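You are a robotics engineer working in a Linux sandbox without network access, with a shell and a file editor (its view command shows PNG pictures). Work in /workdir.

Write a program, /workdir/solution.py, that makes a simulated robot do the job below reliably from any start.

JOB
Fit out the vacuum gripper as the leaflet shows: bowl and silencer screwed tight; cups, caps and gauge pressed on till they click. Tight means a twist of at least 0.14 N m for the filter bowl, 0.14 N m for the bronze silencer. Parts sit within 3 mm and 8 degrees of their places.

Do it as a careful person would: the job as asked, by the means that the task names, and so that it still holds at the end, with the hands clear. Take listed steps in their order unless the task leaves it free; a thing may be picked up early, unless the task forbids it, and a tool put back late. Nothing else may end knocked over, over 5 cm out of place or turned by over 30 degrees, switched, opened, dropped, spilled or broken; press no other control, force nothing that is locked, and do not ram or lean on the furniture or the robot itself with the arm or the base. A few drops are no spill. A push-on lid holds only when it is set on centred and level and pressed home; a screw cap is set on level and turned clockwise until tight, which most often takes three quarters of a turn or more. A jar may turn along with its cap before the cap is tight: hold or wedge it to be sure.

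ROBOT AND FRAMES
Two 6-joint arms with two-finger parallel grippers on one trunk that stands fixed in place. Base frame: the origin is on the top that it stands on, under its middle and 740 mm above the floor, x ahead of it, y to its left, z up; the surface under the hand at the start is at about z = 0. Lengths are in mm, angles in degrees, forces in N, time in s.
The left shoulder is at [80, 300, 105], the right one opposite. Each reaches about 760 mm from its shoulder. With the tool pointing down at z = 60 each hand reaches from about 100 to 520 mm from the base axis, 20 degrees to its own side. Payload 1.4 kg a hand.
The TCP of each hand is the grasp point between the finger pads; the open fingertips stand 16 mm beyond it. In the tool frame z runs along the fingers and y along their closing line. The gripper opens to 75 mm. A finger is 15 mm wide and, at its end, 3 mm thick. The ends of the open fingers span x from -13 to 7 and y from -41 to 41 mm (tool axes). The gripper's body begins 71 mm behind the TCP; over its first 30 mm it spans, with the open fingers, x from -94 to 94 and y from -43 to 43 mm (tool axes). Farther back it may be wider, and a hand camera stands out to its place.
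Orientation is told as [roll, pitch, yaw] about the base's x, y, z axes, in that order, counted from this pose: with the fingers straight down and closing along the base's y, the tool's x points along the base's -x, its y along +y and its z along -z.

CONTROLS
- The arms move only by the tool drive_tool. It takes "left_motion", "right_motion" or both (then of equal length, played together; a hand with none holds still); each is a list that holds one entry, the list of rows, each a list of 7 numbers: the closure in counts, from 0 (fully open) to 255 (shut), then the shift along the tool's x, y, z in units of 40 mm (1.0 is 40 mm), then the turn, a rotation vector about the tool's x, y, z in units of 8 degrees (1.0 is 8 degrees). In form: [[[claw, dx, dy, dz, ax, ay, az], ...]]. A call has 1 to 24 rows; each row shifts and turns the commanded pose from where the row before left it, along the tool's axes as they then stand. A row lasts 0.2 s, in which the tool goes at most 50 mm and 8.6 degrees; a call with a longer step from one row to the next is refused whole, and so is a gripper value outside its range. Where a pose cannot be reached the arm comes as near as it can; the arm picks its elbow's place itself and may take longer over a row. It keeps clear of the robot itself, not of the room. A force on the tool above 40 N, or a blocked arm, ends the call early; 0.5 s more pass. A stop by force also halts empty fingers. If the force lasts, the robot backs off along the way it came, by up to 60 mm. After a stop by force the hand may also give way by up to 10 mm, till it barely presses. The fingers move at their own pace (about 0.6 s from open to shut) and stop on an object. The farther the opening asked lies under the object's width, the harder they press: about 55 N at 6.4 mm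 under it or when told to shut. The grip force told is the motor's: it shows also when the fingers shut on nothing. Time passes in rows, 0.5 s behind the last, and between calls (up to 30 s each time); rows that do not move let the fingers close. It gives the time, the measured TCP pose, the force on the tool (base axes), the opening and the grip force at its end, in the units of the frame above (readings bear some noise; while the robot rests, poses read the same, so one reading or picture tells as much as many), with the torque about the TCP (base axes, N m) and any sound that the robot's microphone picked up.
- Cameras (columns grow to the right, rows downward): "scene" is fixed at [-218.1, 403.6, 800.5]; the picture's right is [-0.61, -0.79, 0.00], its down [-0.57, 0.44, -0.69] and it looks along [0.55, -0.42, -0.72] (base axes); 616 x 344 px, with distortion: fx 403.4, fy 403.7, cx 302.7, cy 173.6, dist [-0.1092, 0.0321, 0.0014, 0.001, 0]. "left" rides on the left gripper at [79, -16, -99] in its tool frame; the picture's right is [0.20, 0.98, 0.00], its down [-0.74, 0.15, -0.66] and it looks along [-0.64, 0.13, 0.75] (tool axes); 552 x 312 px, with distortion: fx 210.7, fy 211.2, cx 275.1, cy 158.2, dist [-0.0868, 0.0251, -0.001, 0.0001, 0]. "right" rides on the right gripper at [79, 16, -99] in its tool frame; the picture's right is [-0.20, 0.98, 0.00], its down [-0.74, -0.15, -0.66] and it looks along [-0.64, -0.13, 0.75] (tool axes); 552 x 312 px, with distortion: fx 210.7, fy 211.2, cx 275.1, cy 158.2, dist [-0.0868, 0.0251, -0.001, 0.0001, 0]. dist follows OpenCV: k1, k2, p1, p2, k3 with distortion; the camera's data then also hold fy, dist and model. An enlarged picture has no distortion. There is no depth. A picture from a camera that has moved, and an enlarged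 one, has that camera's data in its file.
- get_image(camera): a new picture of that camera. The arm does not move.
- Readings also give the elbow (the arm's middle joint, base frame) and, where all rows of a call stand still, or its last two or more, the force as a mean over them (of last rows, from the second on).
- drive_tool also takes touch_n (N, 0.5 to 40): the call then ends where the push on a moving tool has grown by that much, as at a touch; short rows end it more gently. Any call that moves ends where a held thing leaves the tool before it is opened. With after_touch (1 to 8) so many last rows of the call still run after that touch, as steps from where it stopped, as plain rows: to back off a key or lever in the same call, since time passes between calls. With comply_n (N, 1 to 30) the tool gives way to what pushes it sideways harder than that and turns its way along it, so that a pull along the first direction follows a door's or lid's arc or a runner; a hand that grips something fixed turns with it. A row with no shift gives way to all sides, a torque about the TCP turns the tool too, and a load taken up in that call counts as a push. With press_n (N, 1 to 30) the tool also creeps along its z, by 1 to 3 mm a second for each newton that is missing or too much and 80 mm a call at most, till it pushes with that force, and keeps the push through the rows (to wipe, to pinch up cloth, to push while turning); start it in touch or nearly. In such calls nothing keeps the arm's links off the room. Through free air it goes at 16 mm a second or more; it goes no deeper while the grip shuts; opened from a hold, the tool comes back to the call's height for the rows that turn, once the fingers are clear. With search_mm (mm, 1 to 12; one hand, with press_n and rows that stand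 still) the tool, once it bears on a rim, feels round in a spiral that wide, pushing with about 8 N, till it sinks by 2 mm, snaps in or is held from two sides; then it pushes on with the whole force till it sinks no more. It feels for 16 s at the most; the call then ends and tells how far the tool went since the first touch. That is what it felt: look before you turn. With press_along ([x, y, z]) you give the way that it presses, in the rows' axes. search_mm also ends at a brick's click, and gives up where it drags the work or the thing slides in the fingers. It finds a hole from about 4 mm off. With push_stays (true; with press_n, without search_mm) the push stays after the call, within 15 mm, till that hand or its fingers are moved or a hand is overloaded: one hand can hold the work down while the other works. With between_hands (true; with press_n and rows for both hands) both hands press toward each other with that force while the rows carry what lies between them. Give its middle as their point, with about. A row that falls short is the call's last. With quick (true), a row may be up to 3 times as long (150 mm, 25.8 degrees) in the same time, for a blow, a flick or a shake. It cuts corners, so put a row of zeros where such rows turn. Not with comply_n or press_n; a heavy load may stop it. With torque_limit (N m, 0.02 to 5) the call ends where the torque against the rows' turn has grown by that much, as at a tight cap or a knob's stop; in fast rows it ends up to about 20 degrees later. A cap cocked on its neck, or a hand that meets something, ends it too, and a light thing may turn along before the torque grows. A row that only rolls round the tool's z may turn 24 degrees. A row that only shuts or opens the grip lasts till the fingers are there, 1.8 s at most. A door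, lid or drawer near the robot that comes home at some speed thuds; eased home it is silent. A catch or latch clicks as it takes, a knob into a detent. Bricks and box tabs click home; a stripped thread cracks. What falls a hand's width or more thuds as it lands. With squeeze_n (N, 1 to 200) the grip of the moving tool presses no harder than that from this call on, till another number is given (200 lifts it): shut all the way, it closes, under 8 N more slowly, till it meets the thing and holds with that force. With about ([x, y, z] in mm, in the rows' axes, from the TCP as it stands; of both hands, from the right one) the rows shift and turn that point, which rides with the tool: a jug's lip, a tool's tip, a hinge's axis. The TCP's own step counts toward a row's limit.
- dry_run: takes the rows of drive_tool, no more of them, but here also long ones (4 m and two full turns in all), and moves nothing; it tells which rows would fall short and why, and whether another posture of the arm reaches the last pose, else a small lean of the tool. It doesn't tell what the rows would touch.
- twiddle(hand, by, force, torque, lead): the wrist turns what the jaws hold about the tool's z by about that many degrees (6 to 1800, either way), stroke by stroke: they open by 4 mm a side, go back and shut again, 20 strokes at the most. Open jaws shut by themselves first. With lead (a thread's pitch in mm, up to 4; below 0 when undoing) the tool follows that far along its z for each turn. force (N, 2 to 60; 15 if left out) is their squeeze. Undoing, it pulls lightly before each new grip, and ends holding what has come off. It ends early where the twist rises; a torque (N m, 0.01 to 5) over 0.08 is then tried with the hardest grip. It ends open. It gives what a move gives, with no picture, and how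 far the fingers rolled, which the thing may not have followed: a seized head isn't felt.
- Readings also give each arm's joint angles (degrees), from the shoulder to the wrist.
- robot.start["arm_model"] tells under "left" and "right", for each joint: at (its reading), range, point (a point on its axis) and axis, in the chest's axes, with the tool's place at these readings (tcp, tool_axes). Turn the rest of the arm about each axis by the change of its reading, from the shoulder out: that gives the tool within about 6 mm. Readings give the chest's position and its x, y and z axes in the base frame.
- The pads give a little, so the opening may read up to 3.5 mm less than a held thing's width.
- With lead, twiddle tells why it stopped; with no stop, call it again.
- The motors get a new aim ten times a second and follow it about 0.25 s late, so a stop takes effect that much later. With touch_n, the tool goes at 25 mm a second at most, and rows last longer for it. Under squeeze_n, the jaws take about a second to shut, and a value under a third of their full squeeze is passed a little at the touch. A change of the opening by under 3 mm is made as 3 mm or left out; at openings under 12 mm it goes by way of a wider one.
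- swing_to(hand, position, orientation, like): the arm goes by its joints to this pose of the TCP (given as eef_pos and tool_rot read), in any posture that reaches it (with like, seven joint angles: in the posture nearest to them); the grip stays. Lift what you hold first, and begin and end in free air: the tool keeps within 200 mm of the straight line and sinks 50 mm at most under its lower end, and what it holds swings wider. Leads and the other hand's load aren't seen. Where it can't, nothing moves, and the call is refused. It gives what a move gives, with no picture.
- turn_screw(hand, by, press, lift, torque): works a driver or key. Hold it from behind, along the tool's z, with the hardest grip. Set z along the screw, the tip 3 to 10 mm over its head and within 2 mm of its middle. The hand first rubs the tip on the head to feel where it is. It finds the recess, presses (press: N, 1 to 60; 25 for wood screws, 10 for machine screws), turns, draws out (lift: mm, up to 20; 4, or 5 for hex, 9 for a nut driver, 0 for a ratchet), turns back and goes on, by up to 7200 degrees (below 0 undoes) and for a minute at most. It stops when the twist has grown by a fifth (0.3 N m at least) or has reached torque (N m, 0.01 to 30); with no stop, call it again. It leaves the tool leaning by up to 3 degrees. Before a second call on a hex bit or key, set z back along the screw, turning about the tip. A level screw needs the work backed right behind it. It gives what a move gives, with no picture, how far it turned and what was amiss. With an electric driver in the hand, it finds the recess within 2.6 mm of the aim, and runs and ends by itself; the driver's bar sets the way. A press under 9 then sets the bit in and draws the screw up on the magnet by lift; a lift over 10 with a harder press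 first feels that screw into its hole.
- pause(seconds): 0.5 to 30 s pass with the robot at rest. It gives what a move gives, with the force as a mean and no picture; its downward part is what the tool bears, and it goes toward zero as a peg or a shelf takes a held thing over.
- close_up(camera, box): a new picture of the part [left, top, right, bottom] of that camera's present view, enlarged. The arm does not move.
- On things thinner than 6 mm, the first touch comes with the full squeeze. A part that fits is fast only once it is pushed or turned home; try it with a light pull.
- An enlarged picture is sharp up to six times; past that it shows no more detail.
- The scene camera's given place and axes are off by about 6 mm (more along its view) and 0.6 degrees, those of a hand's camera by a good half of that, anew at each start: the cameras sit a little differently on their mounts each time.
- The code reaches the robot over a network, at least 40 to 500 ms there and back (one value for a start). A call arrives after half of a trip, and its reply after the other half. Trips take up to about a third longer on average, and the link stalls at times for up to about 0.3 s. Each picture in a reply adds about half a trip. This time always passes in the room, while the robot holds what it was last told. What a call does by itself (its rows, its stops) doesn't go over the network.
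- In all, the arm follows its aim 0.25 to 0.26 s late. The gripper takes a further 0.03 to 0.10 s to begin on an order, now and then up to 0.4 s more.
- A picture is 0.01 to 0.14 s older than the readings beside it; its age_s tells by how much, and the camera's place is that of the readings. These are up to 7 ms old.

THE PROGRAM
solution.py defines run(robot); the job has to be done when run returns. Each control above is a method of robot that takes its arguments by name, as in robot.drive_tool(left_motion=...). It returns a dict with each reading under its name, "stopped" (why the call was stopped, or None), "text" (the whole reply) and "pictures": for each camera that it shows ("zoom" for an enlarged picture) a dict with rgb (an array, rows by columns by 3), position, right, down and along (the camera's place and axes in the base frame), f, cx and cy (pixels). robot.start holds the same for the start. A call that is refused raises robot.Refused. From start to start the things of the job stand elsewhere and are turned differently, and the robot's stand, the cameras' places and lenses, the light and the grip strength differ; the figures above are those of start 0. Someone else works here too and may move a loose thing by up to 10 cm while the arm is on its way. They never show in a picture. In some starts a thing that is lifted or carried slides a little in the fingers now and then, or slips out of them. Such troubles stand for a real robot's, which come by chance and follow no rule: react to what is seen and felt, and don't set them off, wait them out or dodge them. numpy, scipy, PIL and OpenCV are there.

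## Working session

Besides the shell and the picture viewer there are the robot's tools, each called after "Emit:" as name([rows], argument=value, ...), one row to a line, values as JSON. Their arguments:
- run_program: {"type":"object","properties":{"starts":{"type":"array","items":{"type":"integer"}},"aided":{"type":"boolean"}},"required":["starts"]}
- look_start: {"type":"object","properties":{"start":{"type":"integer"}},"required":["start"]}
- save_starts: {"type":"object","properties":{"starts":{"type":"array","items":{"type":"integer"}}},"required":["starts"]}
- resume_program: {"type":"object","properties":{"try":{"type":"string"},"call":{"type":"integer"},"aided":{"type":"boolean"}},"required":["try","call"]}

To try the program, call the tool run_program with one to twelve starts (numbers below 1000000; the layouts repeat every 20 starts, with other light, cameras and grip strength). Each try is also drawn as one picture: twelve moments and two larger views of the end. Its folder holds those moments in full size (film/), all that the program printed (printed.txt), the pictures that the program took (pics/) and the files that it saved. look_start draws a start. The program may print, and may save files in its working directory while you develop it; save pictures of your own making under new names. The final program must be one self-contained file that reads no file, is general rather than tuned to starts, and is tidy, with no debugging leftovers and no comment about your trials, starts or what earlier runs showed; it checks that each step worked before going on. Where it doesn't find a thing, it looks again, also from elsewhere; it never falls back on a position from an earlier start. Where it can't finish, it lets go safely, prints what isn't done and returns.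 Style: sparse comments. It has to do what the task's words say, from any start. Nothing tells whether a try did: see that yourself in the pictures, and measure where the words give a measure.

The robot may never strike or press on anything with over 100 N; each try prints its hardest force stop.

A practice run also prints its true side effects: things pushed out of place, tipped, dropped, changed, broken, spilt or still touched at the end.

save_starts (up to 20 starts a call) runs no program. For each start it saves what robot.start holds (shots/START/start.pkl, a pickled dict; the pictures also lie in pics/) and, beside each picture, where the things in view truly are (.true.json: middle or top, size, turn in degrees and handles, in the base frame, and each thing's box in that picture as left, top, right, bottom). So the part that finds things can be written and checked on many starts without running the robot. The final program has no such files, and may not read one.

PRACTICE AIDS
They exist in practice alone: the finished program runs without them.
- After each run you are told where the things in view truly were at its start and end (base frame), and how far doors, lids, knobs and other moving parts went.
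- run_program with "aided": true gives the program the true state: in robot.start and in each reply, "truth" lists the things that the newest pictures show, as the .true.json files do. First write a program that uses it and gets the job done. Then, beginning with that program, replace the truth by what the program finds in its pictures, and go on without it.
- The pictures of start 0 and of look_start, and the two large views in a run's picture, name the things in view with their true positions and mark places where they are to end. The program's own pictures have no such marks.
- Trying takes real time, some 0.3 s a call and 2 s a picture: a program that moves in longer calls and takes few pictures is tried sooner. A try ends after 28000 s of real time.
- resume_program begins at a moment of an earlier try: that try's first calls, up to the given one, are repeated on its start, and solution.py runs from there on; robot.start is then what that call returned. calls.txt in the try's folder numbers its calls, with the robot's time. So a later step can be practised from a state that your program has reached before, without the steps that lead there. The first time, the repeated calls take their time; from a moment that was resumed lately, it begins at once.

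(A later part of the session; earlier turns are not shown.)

View /tmp/m.png

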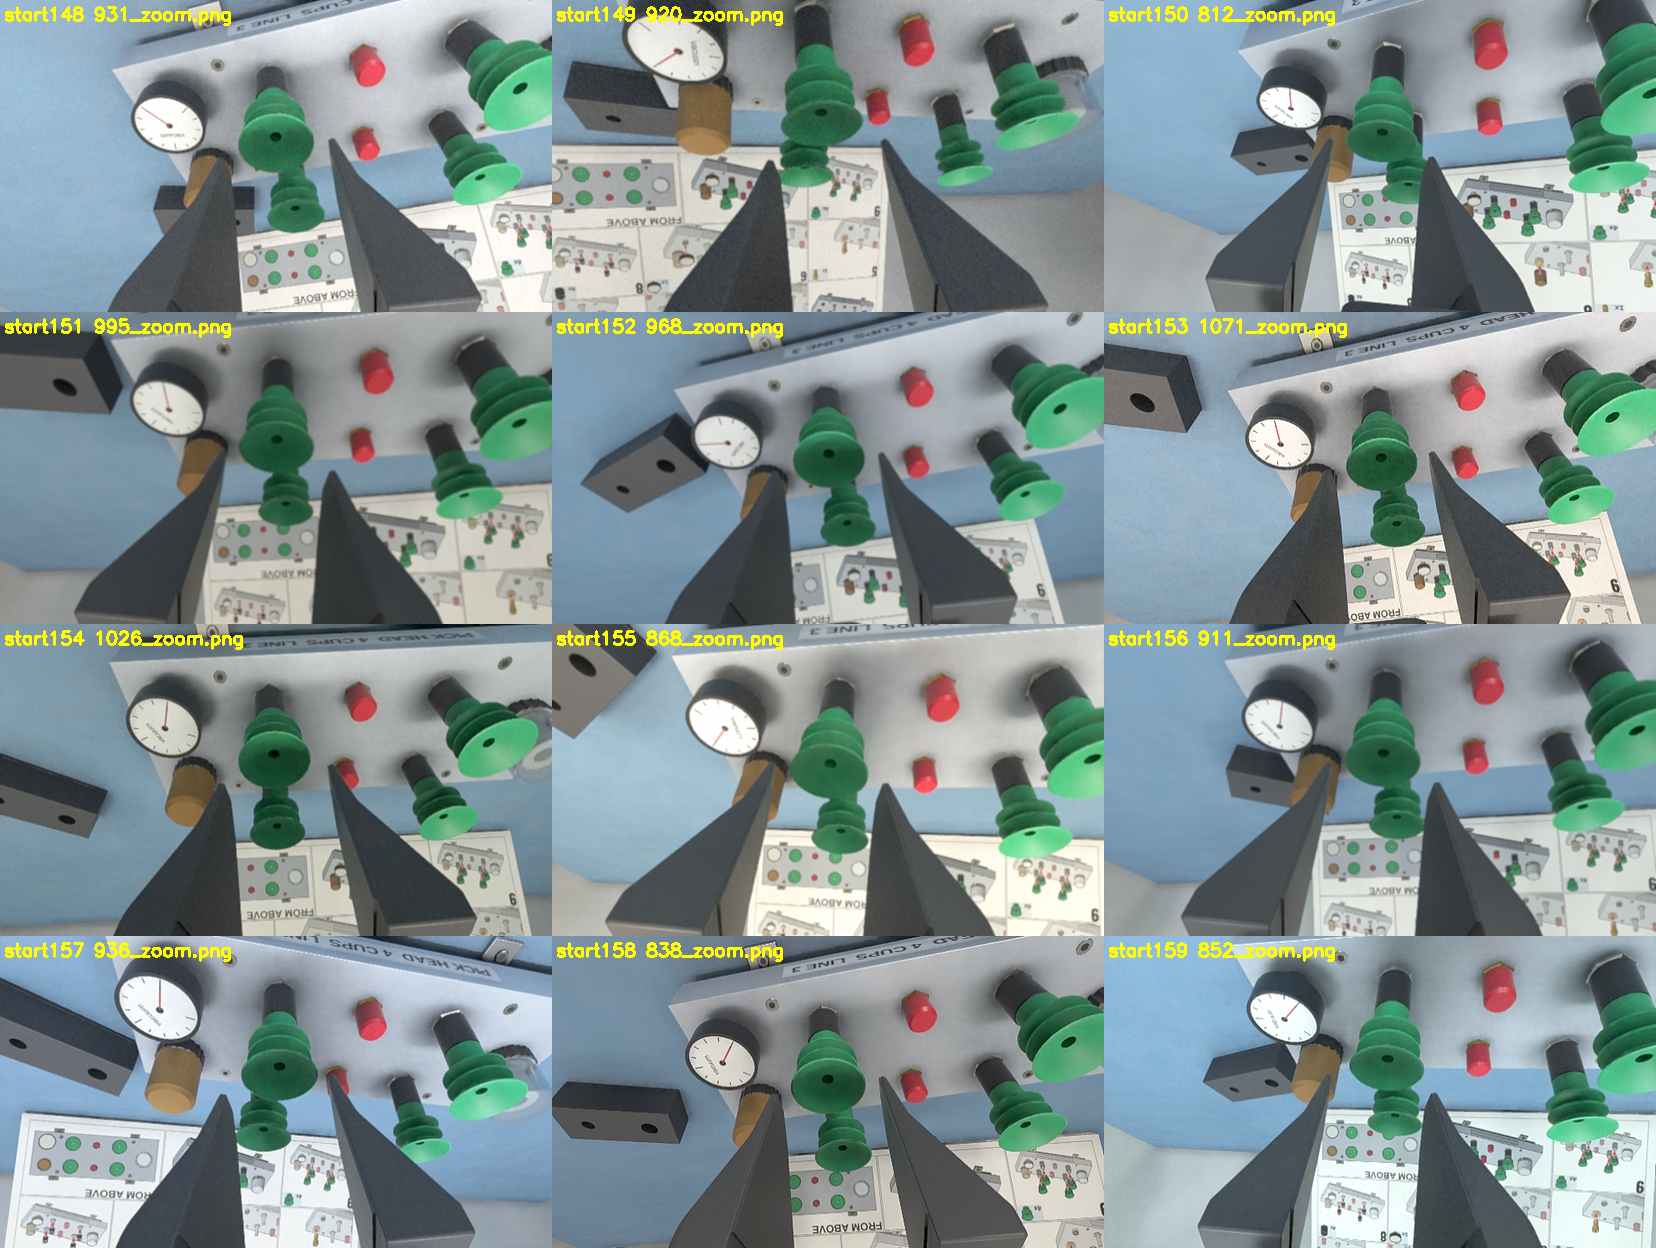

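View /workdir/runs/040_start158/film.png

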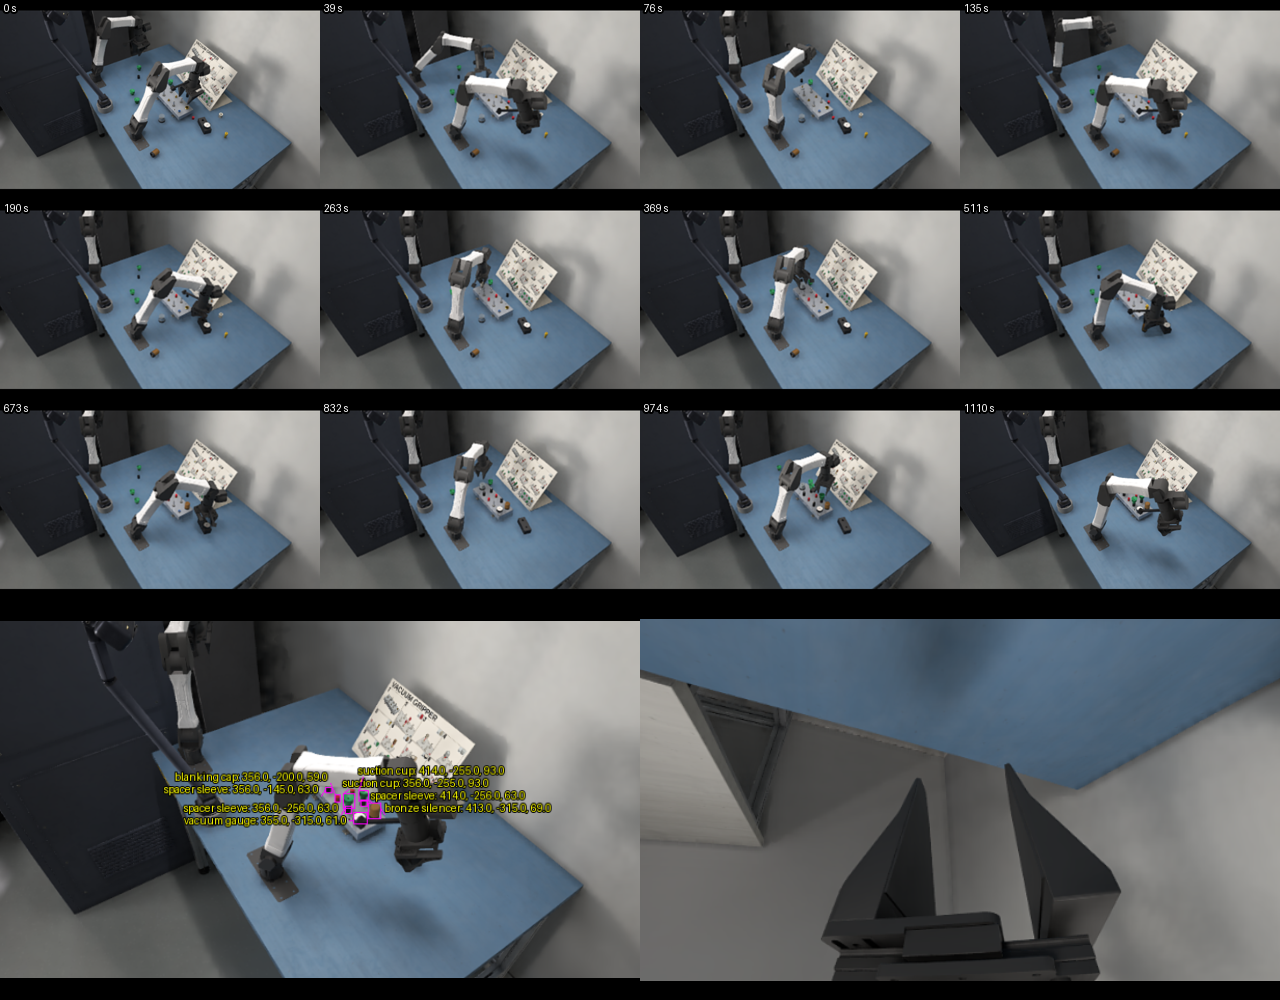

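```bash
cd /workdir; cmp solution.py /tmp/final_040.py && echo same; ls; wc solution.py; ls -d */040_* 040_* 2>/dev/null
```

```text
same
__pycache__
dev
mk.sh
pics
runs
shots
solution.py
src
start0
 1873 11751 92858 solution.py
runs/040_start148
runs/040_start149
runs/040_start150
runs/040_start151
runs/040_start152
runs/040_start153
runs/040_start154
runs/040_start155
runs/040_start156
runs/040_start157
runs/040_start158
runs/040_start159
```

```bash
cd /workdir/runs; for s in 148 149 150 151 152 153 154 155 156 157 158 159; do echo "== $s"; cat 040_start$s/printed.txt; done; ls 040_start149; sed -n 358,366p 040_start149/calls.txt | cut -c1-250
```

```text
== 148
sleeve: no room for that grasp
sleeve: it is no longer where it was
All parts are fitted.
== 149
silencer: stopped on the way
silencer: it is no longer where it was
All parts are fitted.
== 150
cup: it has turned in the fingers
All parts are fitted.
== 151
cup: it has turned in the fingers
All parts are fitted.
== 152
cap: it is no longer where it was
silencer: no room for that grasp
All parts are fitted.
== 153
filter element: it is no longer where it was
sleeve: no room for that grasp
sleeve: no room for that grasp
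cup: it is not in the fingers
cup: stopped on the way
All parts are fitted.
== 154
cap: it is no longer where it was
silencer: stopped on the way
sleeve: no room for that grasp
cup: it has turned in the fingers
cup: it does not click
cup: no free way
cup: no free way
cup: no free way
cup: no free way
cup: no free way
All parts are fitted.
== 155
filter bowl: it is no longer where it was
All parts are fitted.
== 156
silencer: no free way
silencer: stopped on the way down
All parts are fitted.
== 157
cup: it is no longer where it was
All parts are fitted.
== 158
cap: it is no longer where it was
All parts are fitted.
== 159
All parts are fitted.
calls.txt
film
film.png
pics
printed.txt
solution.py
358 579.0 s drive_tool
359 580.7 s drive_tool
360 580.8 s close_up
361 592.3 s dry_run
362 593.4 s drive_tool
363 594.2 s drive_tool
364 595.1 s drive_tool
365 596.2 s drive_tool
366 597.3 s drive_tool
```

```bash
cd /workdir; cat > solution.py <<'EOF'
def run(robot):
    print(robot.start.get('stopped'))
    print(robot.start.get('text'))
EOF
```

```text
(no output)
```

Emit:
resume_program(try="040_start149", call=362)

```text
start 149: the program ran to its end; ended at 593 s after 0 calls; force stops 0; side effects: none; picture: runs/041_start149/film.png
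truly, at the start (base frame, mm): spacer sleeve middle [215.0, -115.0, 13.0], turned -49.0 degrees; spacer sleeve middle [392.0, 159.0, 13.0], turned 129.0 degrees; spacer sleeve middle [230.0, -35.0, 13.0], turned -159.0 degrees; spacer sleeve middle [278.0, -119.0, 13.0], turned -121.0 degrees; filter element middle [393.0, -341.0, 13.0], turned -161.0 degrees; ejector cartridge middle [338.0, -339.0, 22.0], turned -172.0 degrees; suction cup middle [322.0, 156.0, 18.0], turned -124.0 degrees; suction cup middle [490.0, 332.0, 18.0], turned 23.0 degrees; suction cup middle [523.0, -26.0, 18.0], turned 65.0 degrees; suction cup middle [375.0, 330.0, 18.0], turned -106.0 degrees; blanking cap middle [241.0, 91.0, 9.0], turned -171.0 degrees; blanking cap middle [509.0, -339.0, 9.0], turned 103.0 degrees; filter bowl middle [370.0, -234.0, 22.0], turned -119.0 degrees; bronze silencer middle [348.0, -408.0, 16.0], turned -20.0 degrees; vacuum gauge middle [477.0, -247.0, 38.0], turned -99.0 degrees; parts stand middle [480.0, -223.0, 17.0], turned -99.0 degrees
truly, at the end (base frame, mm): spacer sleeve middle [215.0, -115.0, 13.0], turned -49.0 degrees; spacer sleeve middle [392.0, 159.0, 13.0], turned 129.0 degrees; spacer sleeve middle [230.0, -35.0, 13.0], turned -159.0 degrees; spacer sleeve middle [278.0, -119.0, 13.0], turned -121.0 degrees; filter element middle [384.0, 68.0, 69.0], turned -102.0 degrees; ejector cartridge middle [413.0, -165.0, 50.0], turned -140.0 degrees; suction cup middle [322.0, 156.0, 18.0], turned -124.0 degrees; suction cup middle [490.0, 332.0, 18.0], turned 23.0 degrees; suction cup middle [523.0, -26.0, 18.0], turned 65.0 degrees; suction cup middle [375.0, 330.0, 18.0], turned -106.0 degrees; blanking cap middle [414.0, -50.0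, 59.0], turned 159.0 degrees; blanking cap middle [356.0, -50.0, 59.0], turned 146.0 degrees; filter bowl middle [385.0, 68.0, 68.0], turned 101.0 degrees; bronze silencer middle [250.0, -431.0, 16.0], turned -20.0 degrees; vacuum gauge middle [477.0, -247.0, 38.0], turned -99.0 degrees; parts stand middle [480.0, -223.0, 17.0], turned -99.0 degrees
stopped in row 1 (right hand): the held thing left the tool; the commanded pose is now the measured one
time_s: 593.4
left_eef_pos: [258.8, 594.9, 239.3]
left_tool_rot: [0.0, -25.1, 55.9]
left_wrist_force: [-0.1, -0.4, 0.9]
left_torque: [0.01, 0.01, 0.0]
left_width: 54.0
left_grip_force: 0.2
left_joint angles: [-56.0, 10.3, 0.0, 67.4, 77.2, 89.9, -0.1]
left_elbow: [97.0, 356.2, 364.9]
right_eef_pos: [307.7, -429.1, 48.4]
right_tool_rot: [-0.5, 28.6, 67.1]
right_wrist_force: [0.9, -0.6, 0.6]
right_torque: [-0.02, 0.0, 0.02]
right_width: 0.0
right_grip_force: 41.5
right_joint angles: [-3.8, 13.3, 0.0, 117.7, 58.5, 117.1, -68.8]
right_elbow: [140.9, -305.0, 362.0]
right joints allow a turn about the tool's z of: [200.0, -40.0]
chest position: [-0.1, -0.1, 105.1]
chest axes: [[1.0, 0.0, 0.0], [0.0, 1.0, 0.0], [0.0, 0.0, 1.0]]
stopped in row 1 (right hand): the held thing left the tool; the commanded pose is now the measured one
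```

Emit:
resume_program(try="040_start154", call=341)

```text
start 154: the program ran to its end; ended at 499 s after 0 calls; force stops 0; side effects: none; picture: runs/042_start154/film.png
truly, at the start (base frame, mm): spacer sleeve middle [436.0, 264.0, 13.0], turned 28.0 degrees; spacer sleeve middle [487.0, 340.0, 13.0], turned -106.0 degrees; spacer sleeve middle [301.0, 4.0, 13.0], turned 56.0 degrees; spacer sleeve middle [474.0, 76.0, 13.0], turned 104.0 degrees; filter element middle [195.0, -4.0, 13.0], turned -106.0 degrees; ejector cartridge middle [525.0, -65.0, 22.0], turned 56.0 degrees; suction cup middle [231.0, 65.0, 18.0], turned -111.0 degrees; suction cup middle [306.0, 135.0, 18.0], turned -118.0 degrees; suction cup middle [466.0, -51.0, 18.0], turned -131.0 degrees; suction cup middle [155.0, 245.0, 18.0], turned -88.0 degrees; blanking cap middle [506.0, -175.0, 9.0], turned -155.0 degrees; filter bowl middle [199.0, -86.0, 22.0], turned -97.0 degrees; bronze silencer middle [206.0, -300.0, 16.0], turned 14.0 degrees; vacuum gauge middle [443.0, -297.0, 38.0], turned -126.0 degrees; parts stand middle [457.0, -276.0, 17.0], turned -126.0 degrees; gripper leaflet middle [665.0, 37.0, 133.0], turned -91.0 degrees
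truly, at the end (base frame, mm): spacer sleeve middle [436.0, 264.0, 13.0], turned 28.0 degrees; spacer sleeve middle [487.0, 340.0, 13.0], turned -106.0 degrees; spacer sleeve middle [301.0, 4.0, 13.0], turned 56.0 degrees; spacer sleeve middle [474.0, 76.0, 13.0], turned 104.0 degrees; filter element middle [385.0, 118.0, 69.0], turned -66.0 degrees; ejector cartridge middle [413.0, -115.0, 50.0], turned 64.0 degrees; suction cup middle [231.0, 65.0, 18.0], turned -111.0 degrees; suction cup middle [306.0, 135.0, 18.0], turned -118.0 degrees; suction cup middle [466.0, -51.0, 18.0], turned -131.0 degrees; suction cup middle [155.0, 245.0, 18.0], turned -88.0 degrees; blanking cap middle [414.0, 0.0, 59.0], turned 113.0 degrees; blanking cap middle [356.0, 0.0, 59.0], turned -10.0 degrees; filter bowl middle [385.0, 118.0, 68.0], turned -38.0 degrees; bronze silencer middle [363.0, -294.0, 16.0], turned -70.0 degrees; vacuum gauge middle [443.0, -297.0, 38.0], turned -126.0 degrees; parts stand middle [457.0, -276.0, 17.0], turned -126.0 degrees
stopped in row 5 (right hand): the held thing left the tool; the commanded pose is now the measured one
time_s: 499.4
left_eef_pos: [261.4, 594.8, 239.5]
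left_tool_rot: [0.2, -24.6, 55.8]
left_wrist_force: [-0.2, 0.6, -0.7]
left_torque: [-0.02, -0.01, 0.01]
left_width: 53.5
left_grip_force: 0.1
left_joint angles: [-55.5, 11.2, 0.0, 66.1, 78.1, 90.3, 0.3]
left_elbow: [100.1, 358.9, 364.1]
right_eef_pos: [245.6, -315.4, 96.4]
right_tool_rot: [0.0, 3.1, 16.4]
right_wrist_force: [-0.1, 0.1, 0.4]
right_torque: [-0.06, 0.01, 0.0]
right_width: 0.0
right_grip_force: 45.0
right_joint angles: [-0.1, -6.5, 0.0, 117.9, 71.6, 90.9, -16.6]
right_elbow: [50.1, -299.9, 366.9]
right joints allow a turn about the tool's z of: [150.0, -100.0]
chest position: [-0.0, -0.0, 104.9]
chest axes: [[1.0, 0.0, 0.0], [0.0, 1.0, 0.0], [0.0, 0.0, 1.0]]
stopped in row 5 (right hand): the held thing left the tool; the commanded pose is now the measured one
```

Emit:
resume_program(try="040_start153", call=916)

```text
start 153: the program ran to its end; ended at 1452 s after 0 calls; force stops 0; side effects: none; picture: runs/043_start153/film.png
truly, at the start (base frame, mm): spacer sleeve middle [538.0, -36.0, 13.0], turned 36.0 degrees; spacer sleeve middle [304.0, 96.0, 13.0], turned -52.0 degrees; spacer sleeve middle [228.0, 21.0, 13.0], turned 127.0 degrees; spacer sleeve middle [473.0, 90.0, 13.0], turned -97.0 degrees; filter element middle [333.0, -575.0, 13.0], turned 68.0 degrees; ejector cartridge middle [229.0, -393.0, 22.0], turned -150.0 degrees; suction cup middle [325.0, 205.0, 18.0], turned -28.0 degrees; suction cup middle [371.0, 312.0, 18.0], turned -38.0 degrees; suction cup middle [266.0, -246.0, 18.0], turned -71.0 degrees; suction cup middle [161.0, 199.0, 18.0], turned 54.0 degrees; blanking cap middle [555.0, -357.0, 9.0], turned 14.0 degrees; filter bowl middle [453.0, -317.0, 22.0], turned 68.0 degrees; bronze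 silencer middle [446.0, -420.0, 16.0], turned 96.0 degrees; vacuum gauge middle [312.0, -362.0, 38.0], turned -111.0 degrees; parts stand middle [321.0, -338.0, 17.0], turned -111.0 degrees; gripper leaflet middle [680.0, -125.0, 133.0], turned -89.0 degrees
truly, at the end (base frame, mm): spacer sleeve middle [356.0, -155.0, 63.0], turned 50.0 degrees; spacer sleeve middle [414.0, -45.0, 63.0], turned 109.0 degrees; spacer sleeve middle [356.0, -45.0, 63.0], turned -121.0 degrees; filter element middle [385.0, 18.0, 69.0], turned 164.0 degrees; suction cup middle [356.0, -45.0, 93.0], turned -25.0 degrees; suction cup middle [143.0, -7.0, 18.0], turned 160.0 degrees; suction cup middle [414.0, -45.0, 93.0], turned -57.0 degrees; suction cup middle [414.0, -155.0, 93.0], turned -53.0 degrees; blanking cap middle [356.0, -100.0, 59.0], turned 48.0 degrees; blanking cap middle [414.0, -100.0, 59.0], turned 144.0 degrees; filter bowl middle [385.0, 18.0, 68.0], turned -178.0 degrees; bronze silencer middle [413.0, -215.0, 69.0], turned -76.0 degrees; vacuum gauge middle [355.0, -215.0, 61.0], turned -148.0 degrees; parts stand middle [321.0, -338.0, 17.0], turned -111.0 degrees
stopped in row 8 (right hand): the held thing left the tool; the commanded pose is now the measured one
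time_s: 1452.2
left_eef_pos: [257.3, 594.1, 235.8]
left_tool_rot: [-0.2, -24.6, 55.8]
left_wrist_force: [0.5, -0.7, -0.1]
left_torque: [0.02, -0.02, -0.01]
left_width: 47.3
left_grip_force: 0.0
left_joint angles: [-56.3, 10.1, 0.0, 68.4, 76.9, 89.6, -0.5]
left_elbow: [96.8, 355.1, 364.9]
right_eef_pos: [199.2, -28.8, 40.0]
right_tool_rot: [29.3, -23.6, 50.4]
right_wrist_force: [0.4, -0.4, 1.2]
right_torque: [0.0, 0.01, -0.01]
right_width: 0.0
right_grip_force: 44.8
right_joint angles: [47.2, 1.2, 0.0, 128.4, 28.5, 59.4, -3.4]
right_elbow: [77.0, -281.0, 369.1]
right joints allow a turn about the tool's z of: [130.0, -120.0]
chest position: [-0.0, 0.0, 105.0]
chest axes: [[1.0, 0.0, 0.0], [0.0, 1.0, 0.0], [0.0, 0.0, 1.0]]
stopped in row 8 (right hand): the held thing left the tool; the commanded pose is now the measured one
```

Emit:
resume_program(try="040_start156", call=373)

```text
start 156: the program ran to its end; ended at 587 s after 0 calls; force stops 0; side effects: none; picture: runs/044_start156/film.png
truly, at the start (base frame, mm): spacer sleeve middle [329.0, 311.0, 13.0], turned 159.0 degrees; spacer sleeve middle [417.0, 446.0, 13.0], turned 45.0 degrees; spacer sleeve middle [315.0, 372.0, 13.0], turned -134.0 degrees; spacer sleeve middle [499.0, 278.0, 13.0], turned 141.0 degrees; filter element middle [395.0, -299.0, 13.0], turned -49.0 degrees; ejector cartridge middle [138.0, -148.0, 22.0], turned 52.0 degrees; suction cup middle [345.0, 233.0, 18.0], turned -52.0 degrees; suction cup middle [428.0, 190.0, 18.0], turned 26.0 degrees; suction cup middle [472.0, 119.0, 18.0], turned -20.0 degrees; suction cup middle [105.0, 72.0, 18.0], turned -141.0 degrees; blanking cap middle [204.0, 0.0, 9.0], turned 176.0 degrees; filter bowl middle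 [330.0, -201.0, 22.0], turned 45.0 degrees; bronze silencer middle [226.0, -392.0, 16.0], turned -166.0 degrees; vacuum gauge middle [409.0, -200.0, 38.0], turned -116.0 degrees; parts stand middle [420.0, -178.0, 17.0], turned -116.0 degrees; gripper leaflet middle [626.0, 17.0, 133.0], turned -90.0 degrees
truly, at the end (base frame, mm): spacer sleeve middle [329.0, 311.0, 13.0], turned 159.0 degrees; spacer sleeve middle [417.0, 446.0, 13.0], turned 45.0 degrees; spacer sleeve middle [315.0, 372.0, 13.0], turned -134.0 degrees; spacer sleeve middle [499.0, 278.0, 13.0], turned 141.0 degrees; filter element middle [335.0, 119.0, 69.0], turned 35.0 degrees; ejector cartridge middle [363.0, -115.0, 50.0], turned 52.0 degrees; suction cup middle [345.0, 233.0, 18.0], turned -52.0 degrees; suction cup middle [428.0, 190.0, 18.0], turned 26.0 degrees; suction cup middle [472.0, 119.0, 18.0], turned -20.0 degrees; suction cup middle [105.0, 72.0, 18.0], turned -141.0 degrees; blanking cap middle [364.0, 0.0, 59.0], turned 156.0 degrees; blanking cap middle [306.0, 0.0, 59.0], turned -138.0 degrees; filter bowl middle [335.0, 118.0, 68.0], turned -95.0 degrees; bronze silencer middle [226.0, -392.0, 16.0], turned -166.0 degrees; vacuum gauge middle [409.0, -200.0, 38.0], turned -116.0 degrees; parts stand middle [420.0, -178.0, 17.0], turned -116.0 degrees
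None
time_s: 586.9
left_eef_pos: [258.8, 594.7, 239.1]
left_tool_rot: [0.0, -24.8, 55.9]
left_wrist_force: [-0.1, -1.0, 0.0]
left_torque: [0.0, -0.01, 0.02]
left_width: 54.0
left_grip_force: 0.1
left_joint angles: [-56.0, 10.5, 0.0, 67.1, 77.6, 90.0, 0.0]
left_elbow: [98.2, 357.0, 365.0]
right_eef_pos: [200.4, -410.9, 64.8]
right_tool_rot: [-4.1, -49.2, 15.6]
right_wrist_force: [-0.7, -1.6, 1.3]
right_torque: [0.02, -0.02, -0.02]
right_width: 51.8
right_grip_force: 0.0
right_joint angles: [-70.7, -34.3, 0.0, 148.0, 55.9, 41.5, -79.7]
right_elbow: [16.9, -178.1, 322.9]
right joints allow a turn about the tool's z of: [20.0, -30.0]
chest position: [-0.0, -0.1, 104.9]
chest axes: [[1.0, 0.0, 0.0], [0.0, 1.0, 0.0], [0.0, 0.0, 1.0]]
```

Emit:
resume_program(try="040_start156", call=374)

```text
start 156: the program ran to its end; ended at 588 s after 0 calls; force stops 0; side effects: none; picture: runs/045_start156/film.png
truly, at the start (base frame, mm): spacer sleeve middle [329.0, 311.0, 13.0], turned 159.0 degrees; spacer sleeve middle [417.0, 446.0, 13.0], turned 45.0 degrees; spacer sleeve middle [315.0, 372.0, 13.0], turned -134.0 degrees; spacer sleeve middle [499.0, 278.0, 13.0], turned 141.0 degrees; filter element middle [395.0, -299.0, 13.0], turned -49.0 degrees; ejector cartridge middle [138.0, -148.0, 22.0], turned 52.0 degrees; suction cup middle [345.0, 233.0, 18.0], turned -52.0 degrees; suction cup middle [428.0, 190.0, 18.0], turned 26.0 degrees; suction cup middle [472.0, 119.0, 18.0], turned -20.0 degrees; suction cup middle [105.0, 72.0, 18.0], turned -141.0 degrees; blanking cap middle [204.0, 0.0, 9.0], turned 176.0 degrees; filter bowl middle [330.0, -201.0, 22.0], turned 45.0 degrees; bronze silencer middle [226.0, -392.0, 16.0], turned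 -166.0 degrees; vacuum gauge middle [409.0, -200.0, 38.0], turned -116.0 degrees; parts stand middle [420.0, -178.0, 17.0], turned -116.0 degrees; gripper leaflet middle [626.0, 17.0, 133.0], turned -90.0 degrees
truly, at the end (base frame, mm): spacer sleeve middle [329.0, 311.0, 13.0], turned 159.0 degrees; spacer sleeve middle [417.0, 446.0, 13.0], turned 45.0 degrees; spacer sleeve middle [315.0, 372.0, 13.0], turned -134.0 degrees; spacer sleeve middle [499.0, 278.0, 13.0], turned 141.0 degrees; filter element middle [335.0, 119.0, 69.0], turned 35.0 degrees; ejector cartridge middle [363.0, -115.0, 50.0], turned 52.0 degrees; suction cup middle [345.0, 233.0, 18.0], turned -52.0 degrees; suction cup middle [428.0, 190.0, 18.0], turned 26.0 degrees; suction cup middle [472.0, 119.0, 18.0], turned -20.0 degrees; suction cup middle [105.0, 72.0, 18.0], turned -141.0 degrees; blanking cap middle [364.0, 0.0, 59.0], turned 156.0 degrees; blanking cap middle [306.0, 0.0, 59.0], turned -138.0 degrees; filter bowl middle [335.0, 118.0, 68.0], turned -95.0 degrees; bronze silencer middle [226.0, -392.0, 16.0], turned -166.0 degrees; vacuum gauge middle [409.0, -200.0, 38.0], turned -116.0 degrees; parts stand middle [420.0, -178.0, 17.0], turned -116.0 degrees
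None
time_s: 588.0
left_eef_pos: [258.8, 594.7, 239.1]
left_tool_rot: [0.0, -24.8, 55.9]
left_wrist_force: [-0.1, -0.9, 0.1]
left_torque: [-0.01, -0.01, 0.02]
left_width: 54.0
left_grip_force: 0.1
left_joint angles: [-56.0, 10.5, 0.0, 67.1, 77.6, 90.0, 0.0]
left_elbow: [98.2, 357.0, 365.0]
right_eef_pos: [200.7, -411.6, 63.1]
right_tool_rot: [-4.4, -49.1, 15.6]
right_wrist_force: [-1.7, -2.7, 5.8]
right_torque: [0.04, 0.57, -0.03]
right_width: 51.8
right_grip_force: 0.0
right_joint angles: [-70.5, -34.4, 0.0, 148.5, 55.0, 41.7, -79.2]
right_elbow: [16.9, -178.1, 322.9]
right hand out of reach, approached as far as the arm can: row 2 (row 2: the arm would meet the robot's body; short by 6.0 mm and 0.0 degrees)
right joints allow a turn about the tool's z of: [0.0, -30.0]
chest position: [-0.0, -0.1, 104.9]
chest axes: [[1.0, 0.0, 0.0], [0.0, 1.0, 0.0], [0.0, 0.0, 1.0]]
```

```bash
cd /workdir; cp /tmp/final_040.py solution.py; cmp solution.py runs/040_start159/solution.py && echo "identical to the file of the last 12 tries"; python3 -c "import ast;ast.parse(open('solution.py').read());import solution;print(solution.run)"; grep -nE "open\(|pickle|truth|np\.load|imwrite|imread" solution.py
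```

```text
identical to the file of the last 12 tries
<function run at 0x7f3dae084a40>
```

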